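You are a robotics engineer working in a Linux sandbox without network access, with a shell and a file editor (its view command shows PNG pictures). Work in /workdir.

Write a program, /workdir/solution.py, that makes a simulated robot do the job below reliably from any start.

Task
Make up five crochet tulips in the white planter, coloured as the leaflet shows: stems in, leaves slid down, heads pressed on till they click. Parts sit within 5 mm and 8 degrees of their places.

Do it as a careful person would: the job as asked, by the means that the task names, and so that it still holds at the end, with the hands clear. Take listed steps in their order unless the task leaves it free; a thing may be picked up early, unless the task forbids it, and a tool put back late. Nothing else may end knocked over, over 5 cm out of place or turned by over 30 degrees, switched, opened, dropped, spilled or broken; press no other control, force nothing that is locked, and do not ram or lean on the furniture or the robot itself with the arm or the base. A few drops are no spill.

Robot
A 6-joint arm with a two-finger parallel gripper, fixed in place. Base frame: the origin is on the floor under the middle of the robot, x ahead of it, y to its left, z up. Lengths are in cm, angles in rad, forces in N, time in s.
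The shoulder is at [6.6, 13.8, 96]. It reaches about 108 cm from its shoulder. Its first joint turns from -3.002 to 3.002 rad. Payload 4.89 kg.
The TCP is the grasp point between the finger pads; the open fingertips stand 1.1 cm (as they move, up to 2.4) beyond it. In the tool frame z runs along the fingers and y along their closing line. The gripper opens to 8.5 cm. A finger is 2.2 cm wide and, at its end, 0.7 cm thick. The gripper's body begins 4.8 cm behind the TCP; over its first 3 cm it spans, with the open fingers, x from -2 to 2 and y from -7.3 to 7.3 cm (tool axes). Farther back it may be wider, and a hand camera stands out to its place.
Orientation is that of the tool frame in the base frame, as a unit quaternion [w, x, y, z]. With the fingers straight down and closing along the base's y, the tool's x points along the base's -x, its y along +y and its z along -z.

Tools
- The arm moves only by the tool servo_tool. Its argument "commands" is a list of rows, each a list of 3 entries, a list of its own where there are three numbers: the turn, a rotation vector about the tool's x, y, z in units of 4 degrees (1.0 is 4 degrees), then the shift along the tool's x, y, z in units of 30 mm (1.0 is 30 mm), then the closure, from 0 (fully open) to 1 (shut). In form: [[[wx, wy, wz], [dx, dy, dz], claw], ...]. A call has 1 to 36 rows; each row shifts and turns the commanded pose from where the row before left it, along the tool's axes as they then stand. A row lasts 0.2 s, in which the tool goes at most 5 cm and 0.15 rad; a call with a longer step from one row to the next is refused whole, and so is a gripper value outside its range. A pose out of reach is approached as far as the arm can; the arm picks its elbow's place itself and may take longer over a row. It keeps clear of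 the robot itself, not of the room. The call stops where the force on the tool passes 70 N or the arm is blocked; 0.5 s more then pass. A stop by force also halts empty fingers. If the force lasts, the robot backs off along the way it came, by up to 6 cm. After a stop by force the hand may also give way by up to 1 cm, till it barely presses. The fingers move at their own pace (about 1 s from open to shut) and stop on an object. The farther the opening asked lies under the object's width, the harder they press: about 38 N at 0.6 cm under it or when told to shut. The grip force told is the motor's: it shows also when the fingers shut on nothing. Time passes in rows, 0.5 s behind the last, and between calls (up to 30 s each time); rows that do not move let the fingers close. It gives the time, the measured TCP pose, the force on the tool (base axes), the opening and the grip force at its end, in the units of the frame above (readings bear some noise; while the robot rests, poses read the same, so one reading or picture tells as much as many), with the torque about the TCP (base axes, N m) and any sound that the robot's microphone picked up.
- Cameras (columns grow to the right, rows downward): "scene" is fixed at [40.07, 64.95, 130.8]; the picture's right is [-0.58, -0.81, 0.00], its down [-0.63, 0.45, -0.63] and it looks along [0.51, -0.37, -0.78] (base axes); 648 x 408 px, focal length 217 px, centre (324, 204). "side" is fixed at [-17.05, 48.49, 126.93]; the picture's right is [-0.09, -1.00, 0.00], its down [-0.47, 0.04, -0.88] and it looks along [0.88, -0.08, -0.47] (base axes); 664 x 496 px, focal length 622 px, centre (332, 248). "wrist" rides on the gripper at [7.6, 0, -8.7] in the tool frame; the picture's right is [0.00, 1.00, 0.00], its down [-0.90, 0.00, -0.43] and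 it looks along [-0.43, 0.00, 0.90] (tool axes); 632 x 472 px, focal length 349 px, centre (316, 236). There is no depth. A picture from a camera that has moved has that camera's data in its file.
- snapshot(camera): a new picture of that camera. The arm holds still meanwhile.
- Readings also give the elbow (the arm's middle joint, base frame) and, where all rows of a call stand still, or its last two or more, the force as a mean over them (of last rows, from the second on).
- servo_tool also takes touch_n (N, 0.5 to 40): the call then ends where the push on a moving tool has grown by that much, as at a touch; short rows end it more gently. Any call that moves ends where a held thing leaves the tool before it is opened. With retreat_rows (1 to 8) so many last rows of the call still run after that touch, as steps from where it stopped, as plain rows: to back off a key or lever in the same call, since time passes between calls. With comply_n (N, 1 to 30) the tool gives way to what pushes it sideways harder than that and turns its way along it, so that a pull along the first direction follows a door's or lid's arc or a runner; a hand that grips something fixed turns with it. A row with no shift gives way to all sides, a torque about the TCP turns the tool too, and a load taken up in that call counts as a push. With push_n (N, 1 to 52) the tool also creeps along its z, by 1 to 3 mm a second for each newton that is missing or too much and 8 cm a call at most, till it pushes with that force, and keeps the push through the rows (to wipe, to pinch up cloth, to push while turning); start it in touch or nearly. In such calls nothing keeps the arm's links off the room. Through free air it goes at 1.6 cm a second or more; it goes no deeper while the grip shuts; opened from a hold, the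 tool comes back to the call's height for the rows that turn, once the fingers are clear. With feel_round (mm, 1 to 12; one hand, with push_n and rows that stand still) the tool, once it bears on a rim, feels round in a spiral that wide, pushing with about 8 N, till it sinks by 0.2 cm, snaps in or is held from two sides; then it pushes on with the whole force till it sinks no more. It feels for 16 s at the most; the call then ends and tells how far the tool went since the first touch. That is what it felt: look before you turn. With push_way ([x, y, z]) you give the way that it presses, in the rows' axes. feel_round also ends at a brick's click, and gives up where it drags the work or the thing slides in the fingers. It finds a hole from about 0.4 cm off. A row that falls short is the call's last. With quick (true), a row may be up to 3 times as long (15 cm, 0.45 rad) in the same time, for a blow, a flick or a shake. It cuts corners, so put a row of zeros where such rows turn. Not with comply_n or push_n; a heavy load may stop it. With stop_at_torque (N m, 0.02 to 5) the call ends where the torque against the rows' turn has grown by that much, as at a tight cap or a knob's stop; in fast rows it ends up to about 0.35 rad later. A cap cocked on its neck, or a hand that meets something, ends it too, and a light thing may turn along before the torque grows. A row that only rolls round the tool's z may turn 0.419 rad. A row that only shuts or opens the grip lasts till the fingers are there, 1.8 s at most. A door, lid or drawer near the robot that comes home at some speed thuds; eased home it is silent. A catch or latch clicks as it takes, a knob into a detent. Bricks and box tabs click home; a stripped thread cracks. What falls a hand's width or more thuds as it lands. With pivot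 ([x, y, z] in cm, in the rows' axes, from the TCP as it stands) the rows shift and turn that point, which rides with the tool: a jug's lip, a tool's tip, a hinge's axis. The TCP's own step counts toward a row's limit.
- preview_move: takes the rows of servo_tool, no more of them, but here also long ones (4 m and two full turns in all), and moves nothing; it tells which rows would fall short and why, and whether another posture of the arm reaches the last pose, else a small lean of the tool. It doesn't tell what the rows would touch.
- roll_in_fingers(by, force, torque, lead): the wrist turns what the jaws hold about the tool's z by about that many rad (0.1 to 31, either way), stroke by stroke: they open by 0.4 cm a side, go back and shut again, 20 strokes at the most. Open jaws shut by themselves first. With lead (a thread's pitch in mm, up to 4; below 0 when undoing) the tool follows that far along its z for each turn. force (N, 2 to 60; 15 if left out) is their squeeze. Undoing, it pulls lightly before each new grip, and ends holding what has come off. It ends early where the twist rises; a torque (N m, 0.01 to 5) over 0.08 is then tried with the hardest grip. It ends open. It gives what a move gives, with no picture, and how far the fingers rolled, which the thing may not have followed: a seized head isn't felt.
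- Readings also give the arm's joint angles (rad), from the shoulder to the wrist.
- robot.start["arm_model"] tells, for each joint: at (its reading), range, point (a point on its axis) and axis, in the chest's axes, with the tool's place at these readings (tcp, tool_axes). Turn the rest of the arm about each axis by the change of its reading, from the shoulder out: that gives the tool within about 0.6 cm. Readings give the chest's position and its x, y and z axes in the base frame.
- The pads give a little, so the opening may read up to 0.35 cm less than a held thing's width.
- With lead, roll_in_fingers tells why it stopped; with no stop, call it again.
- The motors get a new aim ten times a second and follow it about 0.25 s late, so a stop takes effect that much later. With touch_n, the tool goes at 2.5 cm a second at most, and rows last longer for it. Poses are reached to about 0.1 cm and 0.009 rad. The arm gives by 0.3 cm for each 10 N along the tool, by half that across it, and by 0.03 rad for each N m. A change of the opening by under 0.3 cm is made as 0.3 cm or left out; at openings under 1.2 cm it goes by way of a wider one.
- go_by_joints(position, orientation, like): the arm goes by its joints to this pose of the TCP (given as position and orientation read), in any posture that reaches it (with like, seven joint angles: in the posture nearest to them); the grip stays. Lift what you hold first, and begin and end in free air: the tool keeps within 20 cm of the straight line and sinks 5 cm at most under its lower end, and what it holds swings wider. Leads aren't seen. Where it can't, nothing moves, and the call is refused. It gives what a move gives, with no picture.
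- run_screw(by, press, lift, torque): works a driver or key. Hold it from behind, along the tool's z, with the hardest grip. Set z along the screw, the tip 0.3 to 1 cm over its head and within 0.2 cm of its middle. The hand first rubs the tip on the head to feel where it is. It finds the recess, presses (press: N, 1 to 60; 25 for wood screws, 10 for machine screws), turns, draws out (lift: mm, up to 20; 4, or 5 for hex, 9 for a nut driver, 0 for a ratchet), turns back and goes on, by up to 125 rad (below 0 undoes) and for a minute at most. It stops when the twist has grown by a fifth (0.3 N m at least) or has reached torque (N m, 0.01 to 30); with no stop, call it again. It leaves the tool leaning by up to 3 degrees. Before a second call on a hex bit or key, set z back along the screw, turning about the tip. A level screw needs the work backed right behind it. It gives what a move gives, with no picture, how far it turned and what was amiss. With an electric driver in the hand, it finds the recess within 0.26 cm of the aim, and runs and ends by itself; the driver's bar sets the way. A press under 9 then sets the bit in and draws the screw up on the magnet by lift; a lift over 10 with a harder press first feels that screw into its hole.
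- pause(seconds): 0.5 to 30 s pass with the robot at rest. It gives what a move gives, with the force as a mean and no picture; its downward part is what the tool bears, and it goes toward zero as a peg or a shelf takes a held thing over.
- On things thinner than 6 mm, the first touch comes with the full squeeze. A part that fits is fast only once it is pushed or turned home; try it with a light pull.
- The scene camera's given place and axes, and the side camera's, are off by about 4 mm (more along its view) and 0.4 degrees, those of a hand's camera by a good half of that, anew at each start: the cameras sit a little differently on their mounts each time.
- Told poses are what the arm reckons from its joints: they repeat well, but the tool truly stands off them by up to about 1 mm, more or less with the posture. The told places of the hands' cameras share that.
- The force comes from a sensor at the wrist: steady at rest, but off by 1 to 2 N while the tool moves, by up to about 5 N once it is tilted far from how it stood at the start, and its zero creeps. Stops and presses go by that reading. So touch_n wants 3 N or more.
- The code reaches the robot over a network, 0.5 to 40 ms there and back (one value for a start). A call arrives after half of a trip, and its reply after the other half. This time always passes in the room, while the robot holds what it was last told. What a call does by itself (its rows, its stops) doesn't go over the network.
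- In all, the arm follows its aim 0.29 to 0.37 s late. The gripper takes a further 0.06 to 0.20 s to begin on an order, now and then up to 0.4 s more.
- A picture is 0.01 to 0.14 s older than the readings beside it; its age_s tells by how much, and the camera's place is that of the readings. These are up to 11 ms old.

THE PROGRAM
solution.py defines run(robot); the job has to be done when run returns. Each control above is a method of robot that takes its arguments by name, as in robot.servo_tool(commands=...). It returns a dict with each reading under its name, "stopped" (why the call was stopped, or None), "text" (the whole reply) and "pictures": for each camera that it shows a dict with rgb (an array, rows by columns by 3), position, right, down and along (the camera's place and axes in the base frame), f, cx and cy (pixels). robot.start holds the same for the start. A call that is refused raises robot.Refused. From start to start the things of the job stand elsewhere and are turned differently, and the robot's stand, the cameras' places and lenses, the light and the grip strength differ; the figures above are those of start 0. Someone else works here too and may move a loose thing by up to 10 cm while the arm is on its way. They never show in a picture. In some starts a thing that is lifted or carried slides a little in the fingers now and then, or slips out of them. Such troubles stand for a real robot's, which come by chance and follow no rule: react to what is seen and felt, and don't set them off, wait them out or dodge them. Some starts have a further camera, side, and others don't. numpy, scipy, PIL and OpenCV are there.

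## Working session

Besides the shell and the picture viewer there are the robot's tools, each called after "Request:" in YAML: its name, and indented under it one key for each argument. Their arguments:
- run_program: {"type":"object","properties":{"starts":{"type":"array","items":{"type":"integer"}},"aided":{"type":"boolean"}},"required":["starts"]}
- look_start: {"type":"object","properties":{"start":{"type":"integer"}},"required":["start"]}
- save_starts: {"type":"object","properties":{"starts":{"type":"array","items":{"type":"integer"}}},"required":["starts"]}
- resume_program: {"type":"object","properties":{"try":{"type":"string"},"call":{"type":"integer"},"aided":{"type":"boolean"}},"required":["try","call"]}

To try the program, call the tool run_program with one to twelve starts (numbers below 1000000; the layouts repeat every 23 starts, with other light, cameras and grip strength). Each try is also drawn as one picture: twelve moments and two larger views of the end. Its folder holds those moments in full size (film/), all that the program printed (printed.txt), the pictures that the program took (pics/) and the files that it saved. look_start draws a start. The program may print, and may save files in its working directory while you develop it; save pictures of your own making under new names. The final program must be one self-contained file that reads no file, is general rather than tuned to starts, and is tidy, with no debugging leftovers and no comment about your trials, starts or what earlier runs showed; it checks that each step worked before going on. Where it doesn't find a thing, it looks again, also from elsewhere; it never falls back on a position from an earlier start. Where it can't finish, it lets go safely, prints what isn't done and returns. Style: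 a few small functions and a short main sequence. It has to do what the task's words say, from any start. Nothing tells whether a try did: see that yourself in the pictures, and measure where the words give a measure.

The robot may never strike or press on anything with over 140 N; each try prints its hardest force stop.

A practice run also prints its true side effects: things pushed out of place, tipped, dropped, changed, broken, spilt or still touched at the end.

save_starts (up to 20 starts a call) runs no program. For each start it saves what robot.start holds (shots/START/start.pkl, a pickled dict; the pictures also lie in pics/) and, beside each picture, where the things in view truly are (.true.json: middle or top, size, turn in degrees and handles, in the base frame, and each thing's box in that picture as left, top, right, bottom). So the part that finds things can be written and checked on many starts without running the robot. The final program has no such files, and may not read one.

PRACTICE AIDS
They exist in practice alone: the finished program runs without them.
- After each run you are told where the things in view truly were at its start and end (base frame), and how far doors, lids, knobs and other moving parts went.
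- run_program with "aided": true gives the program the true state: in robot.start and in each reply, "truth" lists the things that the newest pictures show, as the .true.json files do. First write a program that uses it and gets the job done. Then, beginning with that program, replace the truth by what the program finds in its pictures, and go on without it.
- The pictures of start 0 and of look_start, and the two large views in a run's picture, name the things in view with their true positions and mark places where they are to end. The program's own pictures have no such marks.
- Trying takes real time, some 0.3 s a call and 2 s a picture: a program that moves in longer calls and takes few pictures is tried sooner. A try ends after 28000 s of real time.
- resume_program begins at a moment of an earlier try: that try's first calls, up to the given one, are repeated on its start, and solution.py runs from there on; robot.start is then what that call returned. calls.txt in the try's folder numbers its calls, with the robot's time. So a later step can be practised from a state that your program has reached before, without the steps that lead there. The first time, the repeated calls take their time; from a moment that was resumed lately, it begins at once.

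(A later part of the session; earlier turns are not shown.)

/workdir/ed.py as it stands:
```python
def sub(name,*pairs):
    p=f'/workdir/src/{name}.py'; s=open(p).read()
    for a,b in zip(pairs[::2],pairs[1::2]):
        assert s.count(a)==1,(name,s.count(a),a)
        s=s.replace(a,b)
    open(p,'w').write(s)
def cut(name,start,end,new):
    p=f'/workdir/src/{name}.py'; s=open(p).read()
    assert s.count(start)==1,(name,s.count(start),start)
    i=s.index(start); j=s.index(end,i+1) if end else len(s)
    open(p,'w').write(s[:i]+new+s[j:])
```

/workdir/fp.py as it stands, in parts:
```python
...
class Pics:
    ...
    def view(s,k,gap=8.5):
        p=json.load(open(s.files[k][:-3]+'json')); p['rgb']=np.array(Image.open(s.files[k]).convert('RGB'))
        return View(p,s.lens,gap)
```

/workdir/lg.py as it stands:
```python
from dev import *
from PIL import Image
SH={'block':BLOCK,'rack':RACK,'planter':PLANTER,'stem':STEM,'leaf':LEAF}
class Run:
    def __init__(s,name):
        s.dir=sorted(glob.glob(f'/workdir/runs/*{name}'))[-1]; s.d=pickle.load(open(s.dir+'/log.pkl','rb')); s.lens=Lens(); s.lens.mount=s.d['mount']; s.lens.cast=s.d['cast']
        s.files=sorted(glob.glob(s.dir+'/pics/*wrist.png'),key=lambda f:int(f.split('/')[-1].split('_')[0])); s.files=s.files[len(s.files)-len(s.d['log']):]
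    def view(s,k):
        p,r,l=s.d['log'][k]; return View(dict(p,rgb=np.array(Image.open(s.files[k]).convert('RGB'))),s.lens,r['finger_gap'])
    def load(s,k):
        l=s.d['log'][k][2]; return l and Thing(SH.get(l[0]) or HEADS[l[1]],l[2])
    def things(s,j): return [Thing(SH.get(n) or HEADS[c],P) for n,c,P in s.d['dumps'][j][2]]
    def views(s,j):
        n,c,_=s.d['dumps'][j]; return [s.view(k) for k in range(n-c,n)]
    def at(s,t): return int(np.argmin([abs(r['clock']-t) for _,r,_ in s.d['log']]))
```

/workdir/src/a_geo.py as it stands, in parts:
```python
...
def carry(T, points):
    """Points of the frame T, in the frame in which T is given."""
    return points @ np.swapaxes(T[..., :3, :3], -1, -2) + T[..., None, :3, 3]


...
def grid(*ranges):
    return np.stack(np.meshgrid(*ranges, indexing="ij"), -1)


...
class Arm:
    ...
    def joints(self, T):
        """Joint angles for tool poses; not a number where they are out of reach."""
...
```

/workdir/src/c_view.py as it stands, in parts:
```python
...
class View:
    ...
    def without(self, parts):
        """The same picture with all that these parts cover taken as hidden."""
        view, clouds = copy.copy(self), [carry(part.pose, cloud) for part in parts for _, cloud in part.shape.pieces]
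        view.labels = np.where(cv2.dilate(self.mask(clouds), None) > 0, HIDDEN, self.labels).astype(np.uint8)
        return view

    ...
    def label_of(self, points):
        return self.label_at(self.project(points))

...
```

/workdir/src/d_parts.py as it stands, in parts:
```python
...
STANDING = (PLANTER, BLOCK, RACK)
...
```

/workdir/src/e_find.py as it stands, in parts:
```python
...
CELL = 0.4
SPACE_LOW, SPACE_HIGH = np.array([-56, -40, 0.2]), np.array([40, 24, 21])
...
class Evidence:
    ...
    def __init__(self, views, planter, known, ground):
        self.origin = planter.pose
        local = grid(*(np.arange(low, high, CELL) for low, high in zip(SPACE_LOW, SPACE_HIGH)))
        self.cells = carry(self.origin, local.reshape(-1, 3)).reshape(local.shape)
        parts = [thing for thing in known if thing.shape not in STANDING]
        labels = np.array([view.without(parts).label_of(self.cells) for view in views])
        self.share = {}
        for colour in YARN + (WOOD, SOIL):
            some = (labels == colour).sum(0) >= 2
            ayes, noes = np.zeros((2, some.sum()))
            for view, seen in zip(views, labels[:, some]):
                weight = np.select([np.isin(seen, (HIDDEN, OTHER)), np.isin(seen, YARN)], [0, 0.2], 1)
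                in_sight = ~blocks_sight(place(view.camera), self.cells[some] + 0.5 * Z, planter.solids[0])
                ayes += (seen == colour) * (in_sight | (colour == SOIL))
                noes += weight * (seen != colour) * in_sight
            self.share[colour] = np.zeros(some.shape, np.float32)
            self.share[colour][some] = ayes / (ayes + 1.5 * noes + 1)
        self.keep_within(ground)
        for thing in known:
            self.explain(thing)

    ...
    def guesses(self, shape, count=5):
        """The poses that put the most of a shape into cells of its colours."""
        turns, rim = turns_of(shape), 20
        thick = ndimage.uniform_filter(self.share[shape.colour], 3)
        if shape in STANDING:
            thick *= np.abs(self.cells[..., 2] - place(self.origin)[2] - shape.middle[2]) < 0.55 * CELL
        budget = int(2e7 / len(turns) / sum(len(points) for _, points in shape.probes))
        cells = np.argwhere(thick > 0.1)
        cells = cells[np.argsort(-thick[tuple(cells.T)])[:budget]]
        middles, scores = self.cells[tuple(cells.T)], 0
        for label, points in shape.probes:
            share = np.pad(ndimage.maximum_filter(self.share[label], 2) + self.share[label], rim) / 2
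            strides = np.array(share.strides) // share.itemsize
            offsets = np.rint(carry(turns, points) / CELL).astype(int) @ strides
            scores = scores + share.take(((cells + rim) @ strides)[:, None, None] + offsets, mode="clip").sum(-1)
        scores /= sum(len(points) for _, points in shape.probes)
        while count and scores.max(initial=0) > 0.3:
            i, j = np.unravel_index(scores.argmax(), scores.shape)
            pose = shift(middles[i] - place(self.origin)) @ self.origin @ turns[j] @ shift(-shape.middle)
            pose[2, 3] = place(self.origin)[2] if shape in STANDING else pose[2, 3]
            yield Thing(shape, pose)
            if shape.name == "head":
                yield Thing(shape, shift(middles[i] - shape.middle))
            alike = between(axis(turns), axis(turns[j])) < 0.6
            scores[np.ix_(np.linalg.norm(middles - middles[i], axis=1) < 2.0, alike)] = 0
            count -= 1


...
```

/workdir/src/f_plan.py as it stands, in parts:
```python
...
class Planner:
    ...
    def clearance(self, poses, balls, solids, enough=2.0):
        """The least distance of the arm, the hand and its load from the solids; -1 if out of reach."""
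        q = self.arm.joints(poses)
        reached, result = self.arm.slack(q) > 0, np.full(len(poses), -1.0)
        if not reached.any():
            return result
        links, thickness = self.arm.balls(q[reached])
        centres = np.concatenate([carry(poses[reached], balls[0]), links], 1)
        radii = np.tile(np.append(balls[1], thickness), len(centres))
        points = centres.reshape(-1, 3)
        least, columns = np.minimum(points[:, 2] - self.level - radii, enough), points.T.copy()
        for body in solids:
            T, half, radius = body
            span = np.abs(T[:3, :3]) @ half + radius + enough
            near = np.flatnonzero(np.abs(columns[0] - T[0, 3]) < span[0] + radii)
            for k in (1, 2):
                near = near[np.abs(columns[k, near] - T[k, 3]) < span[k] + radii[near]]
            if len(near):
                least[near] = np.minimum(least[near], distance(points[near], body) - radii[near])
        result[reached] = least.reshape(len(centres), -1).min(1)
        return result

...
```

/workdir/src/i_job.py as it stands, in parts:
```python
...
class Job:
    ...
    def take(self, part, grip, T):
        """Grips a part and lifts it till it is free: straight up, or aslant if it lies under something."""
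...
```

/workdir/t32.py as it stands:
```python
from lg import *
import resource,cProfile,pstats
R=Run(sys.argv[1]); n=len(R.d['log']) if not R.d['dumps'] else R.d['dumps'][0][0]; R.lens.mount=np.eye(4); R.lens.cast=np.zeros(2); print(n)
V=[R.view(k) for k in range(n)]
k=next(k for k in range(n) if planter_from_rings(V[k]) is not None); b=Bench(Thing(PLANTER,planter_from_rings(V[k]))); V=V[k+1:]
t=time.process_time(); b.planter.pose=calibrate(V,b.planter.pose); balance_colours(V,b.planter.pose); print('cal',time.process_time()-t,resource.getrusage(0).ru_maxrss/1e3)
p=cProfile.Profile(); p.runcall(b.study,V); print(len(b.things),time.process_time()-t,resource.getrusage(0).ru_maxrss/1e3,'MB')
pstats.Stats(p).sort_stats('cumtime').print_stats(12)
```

```bash
cd /workdir && python - <<'E'
from ed import *
sub('e_find','''        local = grid(*(np.arange(low, high, CELL) for low, high in zip(SPACE_LOW, SPACE_HIGH)))
        self.cells = carry(self.origin, local.reshape(-1, 3)).reshape(local.shape)
        parts = [thing for thing in known if thing.shape not in STANDING]
        labels = np.array([view.without(parts).label_of(self.cells) for view in views])
''','''        xs, ys, zs = (np.arange(low, high, CELL) for low, high in zip(SPACE_LOW, SPACE_HIGH))
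        self.cells = np.array([carry(self.origin, grid([x], ys, zs)[0]).astype(np.float32) for x in xs])
        views = [view.without([thing for thing in known if thing.shape not in STANDING]) for view in views]
        labels = np.array([[view.label_of(slab) for slab in self.cells] for view in views], np.uint8)
''','''            some = (labels == colour).sum(0) >= 2
''','''            some = sum((seen == colour).view(np.uint8) for seen in labels) >= 2
''','''        middles, scores = self.cells[tuple(cells.T)], 0
''','''        middles, scores = self.cells[tuple(cells.T)], np.zeros((len(cells), len(turns)), np.float32)
''','''            offsets = np.rint(carry(turns, points) / CELL).astype(int) @ strides
            scores = scores + share.take(((cells + rim) @ strides)[:, None, None] + offsets, mode="clip").sum(-1)
''','''            for offsets in (np.rint(carry(turns, points) / CELL).astype(int) @ strides).T:
                scores += share.take(((cells + rim) @ strides)[:, None] + offsets, mode="clip")
''')
sub('f_plan','''        q = self.arm.joints(poses)
        reached, result =''','''        if len(poses) > 400:
            return np.concatenate([self.clearance(half, balls, solids, enough) for half in np.array_split(poses, 2)])
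        q = self.arm.joints(poses)
        reached, result =''')
E
export OMP_NUM_THREADS=1; python t33.py 039_start442; python t32.py 039_start465 | head -4;  grep -v "  row" runs/039_start441/notes.txt | cut -c1-150 | sed -n '8,26p;44,75p'
```

```text
{'Ground__init__': (9, 4, 0), 'Evidence__init__': (225, 72, 4), 'Evidenceguesses': (74, 0, 76), 'Groundclutter': (35, 0, 4), 'Plannerclearance': (14, 0, 12), 'Plannerrate': (11, 0, 7)}
13
cal 0.44349596199999997 132.484
19 14.419436749 333.364 MB
         5456587 function calls (5456577 primitive calls) in 14.025 seconds
PLACE stem 4 grip 12 [0.27 0.27 0.  ] t 107.1
 look stem [64.39 60.3  82.31] [ 0.05 -0.01  0.  ] [ 0.84 29.  ]
 grasp 0.8 39.4 [0.02 0.14 0.03] [-1.1, -0.3, 1.3]
 load [-0.07  0.01 -0.13] [ 0.12 -0.76  0.  ] [ 0.88 92.  ]
 mouth [0.47 0.36 0.  ] [ 0.29 25.  ]
 peck [0. 0.] [0.02 0.01 0.3 ] [0.1, -0.1, 0.6] 
 peck [-0.09  0.08] [-0.06  0.07  0.3 ] [-0.6, 0.1, 0.6] 
 peck [ 0.01 -0.17] [ 0.09 -0.12  0.31] [-0.2, 0.5, 0.2] 
 peck [0.13 0.16] [0.04 0.18 0.29] [-1.3, -1.3, 0.0] 
 peck [-0.24 -0.04] [-0.23 -0.15  0.3 ] [-0.2, -0.1, 0.6] 
 peck [ 0.23 -0.14] [ 0.19 -0.13  0.29] [-1.4, -0.6, 1.0] 
 peck [-0.08  0.28] [-0.08  0.34  0.3 ] [-0.6, -0.5, 0.2] 
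 peck [-0.15 -0.28] [-0.13 -0.28  0.29] [-0.4, -0.7, 0.7] 
 peck [0.32 0.12] [ 0.3   0.27 -1.4 ] [-0.7, -0.4, 0.1] 
 home [ 0.1  -0.01 -0.25] [-0.8, -0.3, 0.6] 
 left [ 0.21 -0.15  0.02] [0.86 1.15 1.48] [ 0.06 30.  ]
PRINT Looking again: the stem has not stayed where it was put
STUDY pic 30 19 things; weakest [0.81 0.84 0.85]
PLACE stem 4 grip 12 [0.33 0.27 0.  ] t 225.8
 grasp 0.8 39.8 [ 0.04 -0.04 -0.02] [0.1, 0.3, 1.4]
 load [ 0.01 -0.   -0.16] [-0.07 -0.78 -0.04] [ 0.9 88. ]
 mouth [ 0.04 -0.02 -0.01] [ 0.89 24.  ]
 peck [0. 0.] [ 0.03  0.04 -1.46] [0.2, -1.3, 1.2] 
 home [0.01 0.02 0.21] [-1.0, -0.5, 0.4] 
 left [ 0.21 -0.15  0.04] [ 0.93  1.2  -0.42] [ 0.66 29.  ]
PLACE stem 1 grip 12 [0.27 0.27 0.  ] t 351.9
 look stem [54.85 55.41 82.31] [-0.02 -0.06  0.  ] [ 0.84 29.  ]
 grasp 0.8 39.6 [0.01 0.02 0.02] [-1.1, 0.0, 1.3]
 load [-0.06  0.   -0.15] [ 0.03 -0.87 -0.03] [ 0.85 88.  ]
 mouth [ 0.04 -0.02  0.01] [ 0.89 24.  ]
 peck [0. 0.] [ 0.05 -0.01 -1.55] [-0.9, -1.3, 0.9] 
 home [0.   0.05 0.13] [-0.2, -1.0, 0.9] 
 left [ 0.06  0.03 -0.  ] [-0.15  0.11 -0.69] [ 0.7 27. ]
SHIFT stem [84.68 36.79 75.49] to [46.94 58.55 76.54] 8.99 45 plain 0 0.0
 look stem [84.68 36.79 75.49] [0.03 0.01 0.  ] [ 0.95 54.  ]
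 grasp 0.8 40.2 [ 0.06 -0.03  0.34] [-1.3, -0.4, 0.6]
 lift 1 [-1.08 -1.08 -1.08 -1.08 -0.53  0.3   0.3   0.3   0.3   0.3   0.3 ] [-0.53 -0.18  0.16  0.3   0.3   0.3   0.3   0.3   0.3   0.3   0.3 ]
 load [-0.06  0.   -0.26] [-0.01 -0.75  0.09] [ 0.48 47.  ]
  slid [-3.26  0.   -0.22] [ -0.11 179.77   0.08] 0.79
PRINT Looking again: the part has shifted in the fingers
 load [ 0.03 -0.   -0.06] [-0.01  0.45 -0.01] [  0.87 142.  ]
STUDY pic 59 18 things; weakest [0.37 0.66 0.73]
 load [ 0.   -0.   -0.01] [-0.01  0.07  0.02] [ 0.82 35.  ]
 down [-0.04 -0.04 -0.34]
 left [ 0.1  -0.12  0.  ] [-0.01  0.05 -0.13] [ 0.83 74.  ]
PLACE stem 0 grip 47 [1.65 0.59 1.  ] t 501.1
 look stem [70.09 51.15 75.31] [-0.36  0.2  -0.02] [ 0.8 72. ]
 grasp 0.0 29.7 [0.12 0.02 0.29] [-1.4, 0.7, 1.4]
PRINT Looking again: the fingers missed the stem
STUDY pic 73 19 things; weakest [0.29 0.64 0.8 ]
PLACE stem 0 grip 43 [4.35 1.53 1.  ] t 571.9
```

```bash
cd /workdir && ls && wc -l src/*.py && cat final.sh build.sh
```

```text
base0.py
build.sh
cal.py
cal0.npy
calls.py
clean_dev.py
cs.py
dev.py
drop_hook.py
drops.py
e1.py
e2.py
e3.py
e4.py
e5.py
e6.py
ed.py
ev.sh
exp1.py
final.sh
final_v1.py
final_v2.py
final_v3.py
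fp.py
g.py
hook.py
ld.py
lg.py
lib0.py
lint.py
pics
pk.py
rect.py
rnd.py
runs
shapecal.py
sheet.py
shots
sim.py
sim2.py
solution.py
src
src_bak1
src_bak2
src_bak3
src_bak4
start0
survey.py
t1.py
t10.py
t11.py
t12.py
t13.py
t14.py
t15.py
t16.py
t17.py
t18.py
t19.py
t2.py
t20.py
t21.py
t22.py
t23.py
t24.py
t25.py
t26.py
t27.py
t28.py
t29.py
t3.py
t30.py
t31.py
t32.py
t33.py
t4.py
t5.py
t6.py
t7.py
t8.py
t9.py
v
why.py
why2.py
  247 src/a_geo.py
  180 src/c_view.py
  189 src/d_parts.py
  283 src/e_find.py
  270 src/f_plan.py
  154 src/g_hand.py
  281 src/h_skills.py
  239 src/i_job.py
   91 src/j_main.py
    4 src/survey_only.py
   13 src/z_dev.py
 1951 total
#!/bin/bash
cd /workdir
cat src/[a-j]_*.py | grep -v '# dev$' > solution.py
python -c "import ast;ast.parse(open('solution.py').read())" && wc -l solution.py
#!/bin/bash
cd /workdir && cat src/?_*.py > solution.py && python -c "import ast;ast.parse(open('solution.py').read())" && wc -l solution.py
```

```bash
cd /workdir && cat src/h_skills.py
```

```text
# ---------------------------------------------------------------- taking and placing

TIP_HEIGHT = STEM_LENGTH - STEM_DEPTH
# How deep a part goes in, how deep it has to be to count as caught, and the spacing of the search for its mouth.
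FITS = {"stem": (STEM_DEPTH, 1.2, 0.12), "leaf": (TIP_HEIGHT, 2.0, 0.06), "head": (SOCKET_DEPTH, 0.5, 0.12)}
LIFT = {"stem": 3.6, "leaf": 2.5, "head": 2.5}
PADS = grid(np.linspace(-1, 1, 5), [0], np.linspace(-1, 2.5, 8)).reshape(-1, 3)


class Seat:
    """The place of one part in the planter, and the mouth (a hole or a stem's tip) that leads to it."""

    def __init__(self, bench, shape, hole):
        self.bench, self.shape, self.hole = bench, shape, hole
        self.clicked, self.passed, self.mended = False, False, 0
        self.depth, self.caught, self.play = FITS[shape.name]

    @property
    def mouth(self):
        hole = self.bench.planter.pose @ shift(HOLES[self.hole])
        return Thing(RING, hole) if self.shape is STEM else Thing(TIP, hole @ shift(-STEM_DEPTH * Z))

    @property
    def goal(self):
        """The part as it is to end; leaves point across the planter."""
        pose = self.bench.planter.pose @ turn(np.pi / 2 * Z)
        pose[:3, 3] = self.mouth.middle - self.depth * Z
        return Thing(self.shape, pose)

    @property
    def part(self):
        """The part that is on this seat or on its way down to it."""
        for thing in self.bench.of(self.shape):
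            off = place(thing.pose) - place(self.goal.pose)
            if np.hypot(off[0], off[1]) < 0.8 and -0.8 < off[2] < self.depth + 0.3 and axis(thing.pose)[2] > 0.8:
                return thing
        return None

    @property
    def done(self):
        """Whether the part is home; one that has passed once, or resists mending, is judged less strictly."""
        part, goal = self.part, self.goal
        if not part:
            return False
        off, allowed = part.middle - goal.middle, 1.0 if self.passed else min(0.65 + 0.15 * self.mended, 1.0)
        home = abs(off[2]) < 0.45 and between(axis(part.pose), Z) < 7 * DEG
        if self.shape is LEAF:
            home &= abs(axis(part.pose, 0) @ axis(goal.pose, 1)) < np.sin(6.5 * DEG * allowed)
        elif self.shape is not STEM:
            home &= self.clicked and np.hypot(off[0], off[1]) < 0.5 * allowed
        self.passed |= home
        return home

    def rate(self, planner, grips, solids):
        """For each grip, the cost of seating the part with it, and the tool's pose when it lets go."""
        drops = (0, 2.5, 5, 7.2) if self.shape is LEAF else (0,)
        ends = [Thing(self.shape, shift(drop * Z) @ self.goal.pose) for drop in drops]
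        rated = [planner.rate(grips.settled, end, solids, self.depth - drop + 1.5) for drop, end in zip(drops, ends)]
        costs = np.array([cost + 0.22 * drop for drop, (cost, _) in zip(drops, rated)])
        return costs.min(0), np.array([poses for _, poses in rated])[costs.argmin(0), np.arange(costs.shape[1])]


def grasp(hand, bench, part, grip, T):
    """Closes the fingers on a part, after a last look at it."""
    hand.gap = grip.gap
    hand.travel(T @ shift(-STANDOFF * Z), bench.solids())
    view, screens = hand.look(), bench.screens()
    bench.glance(view)
    seen = at_rest(fit(part, [view], screens, (0.2, 0.2, 0.05, 0.02, 0.02, 0.05)))
    note(" look", part.shape.name, part.middle, seen.middle - part.middle, np.round(support(seen, [view], screens), 2))  # dev
    if support(seen, [view], screens)[0] > 0.4:
        T, part.pose = seen.pose @ inverse(part.pose) @ T, seen.pose
    elif share_missing(part, view, screens) > 0.2:
        raise Trouble(f"the {part.shape.name} has been moved")
    hand.slide(T @ shift(-0.6 * STANDOFF * Z))
    if not hand.slide(T, 0.5, touch_n=6) and apart(hand.pose, T) > 0.4:
        hand.planner.balked.append(T)
        note(" inway", place(inverse(T) @ hand.pose), hand.reading["wrist_force"], hand.reading["moment"], "T", place(T), axis(T), axis(T, 1), hand.planner.clearance(np.array([hand.pose, T]), hand.balls, bench.solids([part]))); hand.look()  # dev
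        raise Trouble(f"something is in the way of the {part.shape.name}")
    if grip.sink:
        hand.slide(shift(-grip.sink * Z) @ T, 0.06, touch_n=3.5)
    hand.set_gap(0.0)
    note(" grasp", hand.reading["finger_gap"], hand.reading["grasp_force"], place(inverse(T) @ hand.pose), hand.reading["wrist_force"])  # dev
    if not max(SHUT, grip.width - 0.4) < hand.reading["finger_gap"] < grip.width + grip.wider:
        hand.planner.balked.append(T)
        hand.set_gap(grip.gap)
        raise Trouble(f"the fingers missed the {part.shape.name}")
    bench.things.remove(part)
    hand.load = Thing(part.shape, inverse(grip.pose if grip.settled is None else grip.settled))
    hand.grip, hand.unsure = grip, False


def likely_holds(shape, views):
    """The poses between the pads whose outlines come nearest to edges in the pictures."""
    poses = holds(shape.name)
    shares, counts = np.array([support(Thing(shape, pose), views[:2], slack=12) for pose in poses]).T
    yield from poses[np.argsort((0.4 - shares) * np.sqrt(counts))[:8]]


def refit_load(hand, views):
    """Finds how the part really sits in the fingers, even if it has turned or slid in them."""
    views, load = [view.from_tool() for view in views], hand.load
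    sway, gain = (0.03, 0.25) if load.shape.name == "head" else (0.08, 0.12)
    best = fit(load, views, (), (0.25, 0.1, 0.25, 0.03, sway, 0.03))
    share, count = support(best, views, slack=2.5)
    note(" load", best.middle - hand.load.middle, rotvec(best.pose @ inverse(hand.load.pose)) / DEG, np.round(support(best, views, slack=2.5), 2))  # dev
    slips = [turn(angle * DEG * Y) @ load.pose for angle in (0, 10, -10, 22, -22, 38, -38)]
    slips += [load.pose @ shift(slid * Z) for slid in (-1, -2, 1)]
    for guesses, enough in ((slips, 0.8), (likely_holds(load.shape, views), 0.5)):
        for pose in guesses if share < enough else ():
            other = fit(Thing(load.shape, pose), views, (), (1, 0.15, 1, 0.05, 0.3, 0.05), 40)
            held = min(distance(PADS, body).min() for body in other.solids) < 0.2
            rival, seen = support(other, views, slack=2.5)
            if held and rival > max(share + gain, 0.4) and cover(other, views) > 0.95 * cover(best, views):
                best, share, count = other, rival, seen
                note("  slid", best.middle - hand.load.middle, rotvec(best.pose @ inverse(hand.load.pose)) / DEG, round(share, 2))  # dev
    hand.load = best if share > 0.25 else load
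    hand.unsure = share < 0.45 and count > 30 or cover(best, views) < 0


def vantage_points(hand, bench, mouth, P):
    """Two poses of the tool, with the load near P, from which the camera sees the mouth."""
    offsets = np.concatenate([circle(0, 1), circle(2.5, 8), circle(4.5, 8), circle(9, 8)])
    offsets = np.concatenate([offsets + height * Z for height in (2.2, 3.5, 5, 7.5)])
    poses = shift(offsets) @ P @ inverse(hand.load.pose)
    marks = mouth.middle + 0.6 * np.array([X, -X, Y, -Y, Z] + [-2 * Z, -4 * Z] * (mouth.shape is TIP))
    local = carry(inverse(poses), marks)
    bearing = carry(inverse(CAMERA), local)
    seen = np.all(np.abs(bearing[..., :2]) < bearing[..., 2:] * [0.75, 0.55], -1)
    for body in hand_solids(hand.reading["finger_gap"])[:10] + hand.load.solids:
        seen &= ~blocks_sight(place(CAMERA), local, body)
    eyes = place(poses @ CAMERA)
    for body in (body for head in HEADS.values() for thing in bench.of(head) for body in thing.solids):
        seen &= ~np.array([blocks_sight(eye, marks, body) for eye in eyes])
    worth = seen.mean(1) - 0.04 * np.linalg.norm(offsets, axis=1)
    worth[hand.planner.clearance(poses, hand.balls, bench.solids()) < 0.6] = -np.inf
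    rays = unit(mouth.middle - eyes)
    pairs = worth[:, None] + worth + 2.0 * np.minimum(between(rays[:, None], rays), 0.35)
    if not np.isfinite(pairs.max()):
        raise Trouble("there is no room over the planter")
    return sorted(poses[list(np.unravel_index(pairs.argmax(), pairs.shape))], key=lambda T: -T[2, 3])


def find_mouth(mouth, views):
    """The mouth as the pictures show it, if they do; a stem may lean any way in its hole."""
    foot = mouth.middle - STEM_LENGTH * Z
    leans = np.concatenate([circle(0, 1), circle(1.1 * DEG, 6), circle(2.2 * DEG, 11)])
    guesses = [Thing(mouth.shape, shift(foot) @ turn(lean) @ shift(-foot) @ mouth.pose) for lean in leans]
    fits = [fit(guess, views, (), (0.2, 0.2, 0.06, 0.003, 0.003, 0.003), 6) for guess in guesses]
    seen = max(fits, key=lambda fitted: support(fitted, views)[0] - 0.1 * np.linalg.norm(fitted.middle - mouth.middle))
    note(" mouth", seen.middle - mouth.middle, np.round(support(seen, views), 2))  # dev
    share, count = support(seen, views)
    if count <= 8:
        return mouth
    if share < 0.2 or np.linalg.norm(seen.middle - mouth.middle) > 0.8:
        raise Trouble("the planter or its stem is not where it was")
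    return seen


def aim(hand, bench, seat, P):
    """Looks at the load and at the mouth together; gives the pose of the load with its foot at the mouth."""
    mouth, views = seat.mouth, []
    for T in vantage_points(hand, bench, mouth, shift(mouth.middle - place(P)) @ P):
        hand.travel(T, bench.solids())
        views.append(hand.look())
    refit_load(hand, views)
    if hand.unsure:
        raise Trouble("the part has shifted in the fingers")
    return shift(find_mouth(mouth, views).middle - place(P)) @ P


def feel_in(hand, seat, P, spacing):
    """Lowers the load gently at the points of a spiral about P until it goes into the mouth."""
    height = 1.0
    hand.heard = ""  # dev
    for k in range(18):
        offset = spacing * np.sqrt(k) * heading(2.4 * k)
        hand.slide_load(shift(offset + height * Z) @ P)
        hand.slide_load(shift(offset - (seat.caught + 0.25) * Z) @ P, 0.12, touch_n=3.5)
        foot = hand.pose @ hand.load.pose
        note(" peck", offset[:2], place(foot) - place(P), hand.reading["wrist_force"], hand.heard)  # dev
        height = place(foot)[2] - place(P)[2] + 0.4
        if height < 0.4 - seat.caught:
            return True
        if height > 1.1:
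            break
        hand.slide_load(shift(0.4 * Z) @ foot)
    hand.slide_load(shift(max(height, 1.2) * Z) @ P, 0.5)
    return False


def height_of(hand, P):
    """How far the load is above the pose P."""
    return place(hand.pose @ hand.load.pose)[2] - place(P)[2]


def push_home(hand, seat, P):
    """Takes a load that is in its mouth down to P. Tells whether it may be let go."""
    with contextlib.suppress(Trouble):
        if seat.shape.name == "head":
            return press_on(hand, seat, P)
        for force in (7, 10, 14, 18):
            hand.slide_load(shift((height_of(hand, P) + 0.3 * (force > 7)) * Z) @ P, 0.15)
            if hand.slide_load(shift(min(height_of(hand, P), 0.6) * Z) @ P, 0.5, touch_n=force):
                break
            note(" stuck", place(hand.pose @ hand.load.pose) - place(P), hand.reading["wrist_force"])  # dev
        hand.slide_load(shift(-0.3 * Z) @ P, 0.15, touch_n=5)
        note(" home", place(hand.pose @ hand.load.pose) - place(P), hand.reading["wrist_force"], hand.heard)  # dev
    if not hand.load:
        raise Trouble("the part has slipped out of the fingers")
    return True


def press_on(hand, seat, P):
    """Presses a head harder and harder till it clicks, unless it has missed the stem's tip."""
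    hand.heard, clicked = "", seat.clicked
    for force in (6, 12, 20, 30, 42):
        hand.slide_load(shift(-(0.3 + 0.035 * force) * Z) @ P, 0.12, touch_n=force)
        note(" press", force, place(hand.pose @ hand.load.pose) - place(P), hand.reading["wrist_force"], hand.heard)  # dev
        clicked = clicked or "snap" in hand.heard or "click" in hand.heard
        if clicked or abs(height_of(hand, P)) > 0.42:
            break
    seat.clicked = clicked or abs(height_of(hand, P)) < 0.2
    hand.slide_load(shift((height_of(hand, P) + 2.0 * (not seat.clicked)) * Z) @ P, 0.1 if seat.clicked else 0.4)
    return seat.clicked


def let_go(hand, bench, expected):
    """Opens, backs away, and looks whether the part has stayed as expected."""
    hand.load = None
    hand.set_gap(hand.grip.gap)
    bench.things.append(expected)
    hand.slide(hand.pose @ shift(-3 * Z), 0.6)
    poses = hand.pose @ shift(np.outer(np.linspace(3 - STANDOFF, 0, 7), Z))
    hand.slide(poses[np.argmax(hand.planner.arm.slack(hand.planner.arm.joints(poses)) > 0)])
    view, screens = hand.look(), bench.screens()
    seen = fit(expected, [view], screens, (0.15, 0.15, 0.1, 0.02, 0.02, 0.3))
    note(" left", seen.middle - expected.middle, rotvec(seen.pose @ inverse(expected.pose)) / DEG, np.round(support(seen, [view], screens), 2))  # dev
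    if support(seen, [view], screens)[0] < 0.3:
        raise Trouble(f"the {expected.shape.name} has not stayed where it was put")
    expected.pose = at_rest(seen).pose


def insert(hand, bench, seat, T):
    """Puts the load on its seat; T is the tool's pose at the end."""
    P = T @ hand.load.pose
    above = place(P)[2] - seat.mouth.middle[2]
    for attempt in range(3):
        start = aim(hand, bench, seat, P)
        line = shift(np.outer(np.linspace(above, 0, 6), Z)) @ start @ inverse(hand.load.pose)
        if hand.planner.clearance(line, hand_balls(round(hand.reading["finger_gap"], 1)), bench.solids()).min() < -0.1:
            raise Trouble("the part has shifted in the fingers")
        hand.travel(shift(1.2 * Z) @ line[-1], bench.solids())
        seat.clicked = seat.passed = False
        if feel_in(hand, seat, start, seat.play * (1 + 0.4 * attempt)):
            lean = (place(start) - place(P)) * (seat.shape is not STEM)
            found = place(hand.pose @ hand.load.pose) - place(start)
            if push_home(hand, seat, shift((found - lean) * [1, 1, 0] + above * Z) @ start):
                return let_go(hand, bench, seat.goal)
    raise Trouble(f"the {seat.shape.name} does not go in")


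def set_down(hand, bench, T):
    """Puts the load down on the table; T is the tool's pose at the end."""
    P, line = T @ hand.load.pose, shift(np.outer(np.arange(2, 14), Z)) @ T
    clear = np.cumprod(hand.planner.clearance(line[1:], hand.balls, bench.solids()) > 0.2)
    hand.travel(line[clear.sum()], bench.solids())
    view = hand.look()
    bench.glance(view)
    refit_load(hand, [view])
    if hand.planner.clearance(P @ inverse(hand.load.pose[None]), hand_balls(hand.grip.gap), bench.solids())[0] < -0.3:
        raise Trouble("the part has shifted in the fingers")
    if hand.slide_load(shift(0.8 * Z) @ P, 0.5, touch_n=5):
        hand.slide_load(shift(-0.3 * Z) @ P, 0.1, touch_n=3.5)
    if height_of(hand, P) > 1.6 and not hand.unsure:
        hand.planner.balked.append(T)
        raise Trouble("something is in the way of putting the part down")
    note(" down", place(hand.pose @ hand.load.pose) - place(P))  # dev
    let_go(hand, bench, Thing(hand.load.shape, P))
```

```bash
cd /workdir && cat src/i_job.py src/j_main.py
```

```text
# ---------------------------------------------------------------- the job

ORDER = ((STEM, range(5)), (LEAF, range(5)), (HEADS[RED], [2]), (HEADS[YELLOW], [1, 3]), (HEADS[PINK], [0, 4]))
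STEPS, PARTS = ("stem", "leaf", "head"), [shape for shape, _ in ORDER]
RESTS = {"leaf": [np.eye(4), shift([-4, 0, 0.82]) @ turn(72 * DEG * Y), shift([0, 4, 0.87]) @ turn(86 * DEG * X)],
         "head": [shift([-2.4, 0, 1.8]) @ turn(np.pi / 2 * Y)], "stem": [shift([-7.1, 0, 0.4]) @ turn(np.pi / 2 * Y)]}


def room_about(thing, solids):
    centres, radii = balls_of(thing.solids)
    return min((distance(centres, body) - radii).min() for body in solids)


class Job:
    """Decides from what is on the bench what to do next, and does it."""

    def __init__(self, hand, bench):
        self.hand, self.bench, self.planner = hand, bench, hand.planner
        self.seats = [Seat(bench, shape, hole) for shape, holes in ORDER for hole in holes]
        self.spare_moves, self.setbacks, self.most_done, self.rounds_held = 6, 0, 0, 0
        self.checked, self.dice = [], np.random.default_rng(0)

    def open_seats(self):
        """The unfinished seats of the leaflet's next step, the farthest first."""
        left = [seat for seat in self.seats if not seat.done]
        step = [seat for seat in left if seat.shape is left[0].shape]
        return sorted(step, key=lambda seat: -np.linalg.norm(seat.mouth.middle[:2]))

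    def loose(self, *shapes):
        """The parts of these shapes that are not on a seat."""
        seated = [seat.part for seat in self.seats]
        return [thing for thing in self.bench.things if thing.shape in shapes and thing not in seated]

    def solids_later(self, part, gone=()):
        """What will stand about a loose part when its turn comes."""
        steps = STEPS[:STEPS.index(part.shape.name) + 1]
        gone = [part, *gone] + [other for other in self.loose(*PARTS) if other.shape.name in steps[:-1]]
        row = [seat.goal for seat in self.seats if seat.shape.name in steps]
        return self.bench.solids(gone) + [body for thing in row for body in thing.solids]

    def shut_in(self, part, gone=()):
        """Whether a part will be hard to grip once the planter has filled up, and harder than now."""
        grips, lift = grips_for(part.shape.name), LIFT[part.shape.name]
        then = self.planner.rate(grips, part, self.solids_later(part, gone), lift + 4)[0].min()
        return then > 1.6 and then >= self.planner.rate(grips, part, self.bench.solids([part]), lift)[0].min() + 0.3

    def free_spots(self, shape, rests, solids):
        """A part in these resting poses on bare table, spot by spot, the roomiest first."""
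        ground = self.bench.ground
        cells = ground.cells[::3, ::3].reshape(-1, 3)
        bare = ndimage.binary_dilation(ground.bare, iterations=5)[::3, ::3].ravel()
        cells = cells[bare & (ground.inside(cells) > 3.5)]
        shunned = solids + [(T, half, radius + 5) for T, half, radius in self.bench.clutter]
        room = np.min([distance(cells + height * Z, body) for body in shunned for height in (1.5, 7)], 0)
        reach = np.linalg.norm(cells - self.planner.arm.shoulder, axis=1)
        worth = np.minimum(room, 8) + 0.5 * np.minimum(ground.inside(cells), 9) - 0.3 * np.maximum(reach - 85, 0)
        worth -= 0.04 * np.linalg.norm(cells - self.bench.planter.middle, axis=1)
        worth[room < 3.2] = -np.inf
        for _ in range(8):
            if np.isfinite(worth.max()):
                spot = cells[worth.argmax()]
                worth[np.linalg.norm(cells - spot, axis=1) < 5] = -np.inf
                parts = (Thing(shape, level_pose([*spot, yaw]) @ rest)
                         for rest in rests for yaw in np.arange(10) * np.pi / 5)
                yield [part for part in parts if room_about(part, solids) > 1.0]

    def stopover(self, part, grips, costs, onward, later, drop=0.0, rests=None):
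        """The best way to put a part down, or let it drop a little, so that an onward grip can take it."""
        best, now, lift = (np.inf, None, None), self.bench.solids([part]), LIFT[part.shape.name]
        usable = np.argsort(costs)[:min(np.isfinite(costs).sum(), 14)]
        for spot in self.free_spots(part.shape, rests or RESTS[part.shape.name], now + later) if len(usable) else ():
            for rest in spot:
                released = Thing(rest.shape, shift(drop * Z) @ rest.pose)
                down, poses = self.planner.rate(grips[usable].settled, released, now, 2.0)
                down += costs[usable]
                if down.min() < best[0]:
                    again = (self.planner.rate(onward, rest, later, lift)[0] + onward.cost).min() if onward else 0
                    if down.min() + again < best[0]:
                        best = (down.min() + again, usable[down.argmin()], poses[down.argmin()])
            if best[0] < costs.min() + 2.6:
                break
        return best

    def picks(self, part, grips, brush=0.0, lift=None):
        """The cost and the tool's pose for each grip on a part, if the hand may brush other things by so much.

        A part that lies under another costs more. After setbacks some whim varies the choice.
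        """
        solids, lift = self.bench.solids([part]), lift or LIFT[part.shape.name]
        costs, poses = self.planner.rate(grips, part, [(T, half, radius - brush) for T, half, radius in solids], lift)
        under = room_about(Thing(part.shape, shift((lift + 1.5) * Z) @ part.pose), solids) < 0
        return costs + grips.cost + 3 * under + 0.5 * self.setbacks * self.dice.random(len(costs)), poses

    def onward_grips(self, seat):
        """The grips that suit a seat, with what they cost there."""
        grips = grips_for(seat.shape.name)
        costs = seat.rate(self.planner, grips, self.bench.solids())[0] + grips.cost
        return Grips(row._replace(cost=cost) for row, cost in zip(grips.rows, costs) if np.isfinite(cost))

    def take(self, part, grip, T):
        """Grips a part and lifts it till it is free: straight up, or aslant if it lies under something."""
        grasp(self.hand, self.bench, part, grip, T)
        self.rounds_held = 0
        ways = [Z] if axis(part.pose)[2] > 0.95 else unit([Z, *(Z + circle(0.6, 8)), *(Z + circle(2, 8))])
        lines = [shift(np.outer(LIFT[part.shape.name] + np.arange(-2, 9), way)) @ self.hand.pose for way in ways]
        rooms = np.array([self.planner.clearance(line, self.hand.balls, self.bench.solids(), 0.3) for line in lines])
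        k = (rooms.sum(1) + 1.5 * (np.arange(len(ways)) == 0)).argmax()
        note(" lift", k, rooms[0], rooms[k]) if k else None  # dev
        self.hand.slide(lines[k][2 + (rooms[k, 2:] > 0.2).argmax()], 0.8)

    def grip_sets(self, part):
        """Ever more makeshift grips on a part, each set with how far the part is to drop when it is put down."""
        yield grips_for(part.shape.name), 0.0
        yield grips_for(part.shape.name, True), 0.0
        yield self.planner.pinches(part, self.bench.solids([part])), 0.4

    def shift_part(self, parts, onward, later=None, tries=3):
        """Moves one of the parts to where it can be gripped better. Tells whether there is such a move."""
        choices = [(part, self.grip_sets(part)) for part in parts]
        for part, sets in choices * tries:
            grips, drop = next(sets)
            if grips.rows:
                costs, poses = self.picks(part, grips)
                cost, k, T = self.stopover(part, grips, costs, onward, later or self.bench.solids([part]), drop)
                if np.isfinite(cost):
                    note("SHIFT", part.shape.name, part.middle, "to", place(T), round(cost, 2), k, "pinch" if drop else "plain" if grips is grips_for(part.shape.name) else "rough", 0, drop)  # dev
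                    self.take(part, grips.rows[k], poses[k])
                    set_down(self.hand, self.bench, T)
                    return True
        return False

    def rescue(self, parts, seat):
        """Moves one of the parts that no grip takes to the seat, or else a loose part that is in their way."""
        solids = [body for part in parts for body in part.solids]
        others = [other for other in self.loose(*PARTS) if other not in parts]
        near = sorted((other for other in others if room_about(other, solids) < 7),
                      key=lambda other: room_about(other, solids))
        onward = self.onward_grips(seat)
        return bool(onward.rows) and (self.shift_part(parts, onward) or self.shift_part(near, None))

    def make_room(self):
        """Brings forward a part that the stems would shut in. Tells whether there was one."""
        for part in self.loose(*PARTS[1:]):
            if part not in self.checked and self.spare_moves:
                self.checked.append(part)
                if self.shut_in(part):
                    self.spare_moves -= 1
                    if self.shift_part([part], grips_for(part.shape.name), self.solids_later(part), 2):
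                        return True
        return False

    def clear_row(self):
        """Takes away a part that has fallen into the planter. Tells whether there was one."""
        soil = [solid(self.bench.planter.pose @ shift((SOIL_TOP + 2) * Z), [12.5, 2.0, 2])]
        return self.shift_part([part for part in self.loose(*PARTS) if room_about(part, soil) < 0], None)

    def mend(self, seat):
        """Grips a part that is on its seat but not home and takes it there, or off again if it has not caught."""
        part, grips = seat.part, Grips(row for row in grips_for(seat.shape.name).rows if row.settled is None)
        costs, poses = self.picks(part, grips, 0.1 * self.setbacks, 0.1)
        homes = seat.goal.pose @ spins_of(seat.shape)
        motion = homes[np.linalg.norm(rotvec(inverse(homes) @ part.pose), axis=1).argmin()] @ inverse(part.pose)
        costs += np.minimum(self.planner.costs(motion @ poses, grips.gap, self.bench.solids([part]), 0.1), 10)
        if not np.isfinite(costs.min()):
            raise Trouble(f"the {seat.shape.name} cannot be reached on its seat")
        k = costs.argmin()
        note("MEND", seat.shape.name, seat.hole, k, costs[k], "t", self.hand.reading["clock"])  # dev
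        grasp(self.hand, self.bench, part, grips.rows[k], poses[k])
        seat.mended, self.rounds_held = seat.mended + 1, 0
        held = self.hand.pose @ self.hand.load.pose
        home = homes[np.linalg.norm(rotvec(inverse(homes) @ held), axis=1).argmin()]
        if height_of(self.hand, home) > seat.depth - seat.caught:
            self.hand.slide(shift((seat.caught + 1.5) * Z) @ self.hand.pose, 0.4)
        elif push_home(self.hand, seat, home):
            let_go(self.hand, self.bench, seat.goal)

    def carry_on(self, seats):
        """Seats what the hand already holds; if that cannot be done or keeps failing, puts it down."""
        load, solids = self.hand.load, self.bench.solids()
        grip = Grips([self.hand.grip._replace(pose=inverse(load.pose), settled=None)])
        self.rounds_held += 1
        for seat in seats if self.rounds_held % 2 and not self.hand.unsure else ():
            cost, T = seat.rate(self.planner, grip, solids)
            if seat.shape is load.shape and not seat.part and np.isfinite(cost[0]):
                return insert(self.hand, self.bench, seat, T[0])
        centres, radii = self.hand.balls
        hanging = shift((centres[:, 2] + radii).max() * Z) @ turn(np.pi * Y) @ load.pose
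        for drop, rests in ((0.0, None), (1.0, None), (0.25, [hanging])):
            cost, _, T = self.stopover(load, grip, np.zeros(1), None, solids, drop, rests)
            if np.isfinite(cost):
                return set_down(self.hand, self.bench, T)
        raise Trouble("there is no place to put the part down")

    def seat_one(self, parts, seats):
        """Takes the handiest part to the first seat that a grip suits. Tells whether there is one."""
        grips = grips_for(seats[0].shape.name)
        picks = [self.picks(part, grips) for part in parts]
        costs = np.array([cost for cost, _ in picks])
        for seat in seats:
            seating, ends = seat.rate(self.planner, grips, self.bench.solids())
            total = costs + seating
            if np.isfinite(total.min()):
                i, k = np.unravel_index(total.argmin(), total.shape)
                note("PLACE", seat.shape.name, seat.hole, "grip", k, np.round([costs[i, k], seating[k], grips.cost[k]], 2), "t", self.hand.reading["clock"])  # dev
                self.take(parts[i], grips.rows[k], picks[i][1][k])
                insert(self.hand, self.bench, seat, ends[k])
                return True
        return False

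    def step(self):
        """Seats one more part, or does what has to come before that. Parts that would get shut in go first."""
        seats = self.open_seats()
        shape = seats[0].shape
        if self.hand.load:
            return self.carry_on(seats)
        for seat in seats:
            if seat.part:
                return self.mend(seat)
        if self.clear_row() or len(seats) == 5 and shape is STEM and self.make_room():
            return None
        parts = self.loose(shape)
        if not parts:
            raise Trouble(f"a {shape.name} is missing")
        urgent = [part for part in parts if self.shut_in(part, parts)]
        for chosen, places in ((urgent, seats[:1]), (parts, seats)):
            if chosen and (self.seat_one(chosen, places) or self.rescue(chosen, seats[0])):
                return None
        raise Trouble(f"no grip gets a {shape.name} to its place")

    def advance(self):
        """Takes steps while a seat is open; each further part that is home wipes out the setbacks."""
        for _ in range(30):
            done = sum(seat.done for seat in self.seats)
            if done > self.most_done:
                self.most_done, self.setbacks = done, 0
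            if self.open_seats():
                self.step()


# ---------------------------------------------------------------- the main sequence

PATIENCE = 8
FAULTS = (Trouble, ValueError, IndexError, cv2.error)


def set_up(hand, start):
    """Finds the planter, learns the hand camera from it, and finds all the rest."""
    hand.swing_forward()
    bench = Bench(Thing(PLANTER, find_planter(hand, start)))
    hand.planner.level = bench.level
    views = survey(hand, bench)
    bench.planter.pose = calibrate(views, bench.planter.pose)
    hand.planner.level = bench.level
    balance_colours(views, bench.planter.pose)
    bench.study(views)
    dump(bench, views)  # dev
    return bench


def take_stock(hand, bench):
    """Looks the table over, and again from other sides while something is missing."""
    views = []
    for aside in (0, 5, -5):
        fresh = survey(hand, bench, aside)
        views += fresh
        if hand.load:
            refit_load(hand, fresh[::3])
        for chosen in (fresh, views)[:1 + bool(aside)]:
            bench.study(chosen, hand.load)
            dump(bench, chosen)  # dev
            if not bench.missing(hand.load):
                return


def back_off(hand, bench):
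    """Takes the hand out of a tight place or an awkward posture, the freest way."""
    start, solids, planner = hand.pose, bench.solids(), hand.planner
    if planner.clearance(start[None], hand.balls, solids)[0] < 1.5:
        inward = unit((planner.arm.shoulder - place(start)) * [1, 1, 0])
        ways = (6 * Z,) if hand.load else (-6 * axis(start), 6 * Z)
        ends = [shift(way + pull * inward) @ start for way in ways for pull in (0, 2, 5, -4)]
        lines = [blend(start, end, np.linspace(0.2, 1, 5)) for end in ends]
        rooms = [planner.clearance(line, hand.balls, solids, 0.6) @ [1, 1, 1, 1, 3] for line in lines]
        hand.slide(ends[np.argmax(rooms)], 0.8, touch_n=10)


def work(job):
    """Does the job. After any trouble, and at the end, it looks the whole table over."""
    sure = not job.bench.missing()
    while job.setbacks < PATIENCE:
        try:
            if not sure:
                back_off(job.hand, job.bench)
                take_stock(job.hand, job.bench)
                if not job.open_seats():
                    return
            job.advance()
        except FAULTS as trouble:
            print("Looking again:", trouble)
        sure, job.setbacks = False, job.setbacks + 1


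def give_up(job):
    """Puts down what the hand still holds, and takes the hand up and away."""
    hand, bench = job.hand, job.bench
    for _ in range(3):
        with contextlib.suppress(*FAULTS):
            back_off(hand, bench)
            if hand.load:
                take_stock(hand, bench)
                job.carry_on([])
    with contextlib.suppress(*FAULTS):
        hand.look_at(bench.planter.middle, carry(bench.planter.pose, np.array([SURVEY[0][0]]))[0], bench.solids())


def run(robot):
    hand = Hand(robot)
    try:
        job = Job(hand, set_up(hand, robot.start))
    except FAULTS as trouble:
        print("Nothing is done:", trouble)
        return
    work(job)
    undone = [seat for seat in job.seats if not seat.done]
    if undone:
        give_up(job)
        print("Not done:", ", ".join(f"the {seat.shape.name} of tulip {seat.hole + 1}" for seat in undone))
    note("END", hand.reading["clock"])  # dev
```

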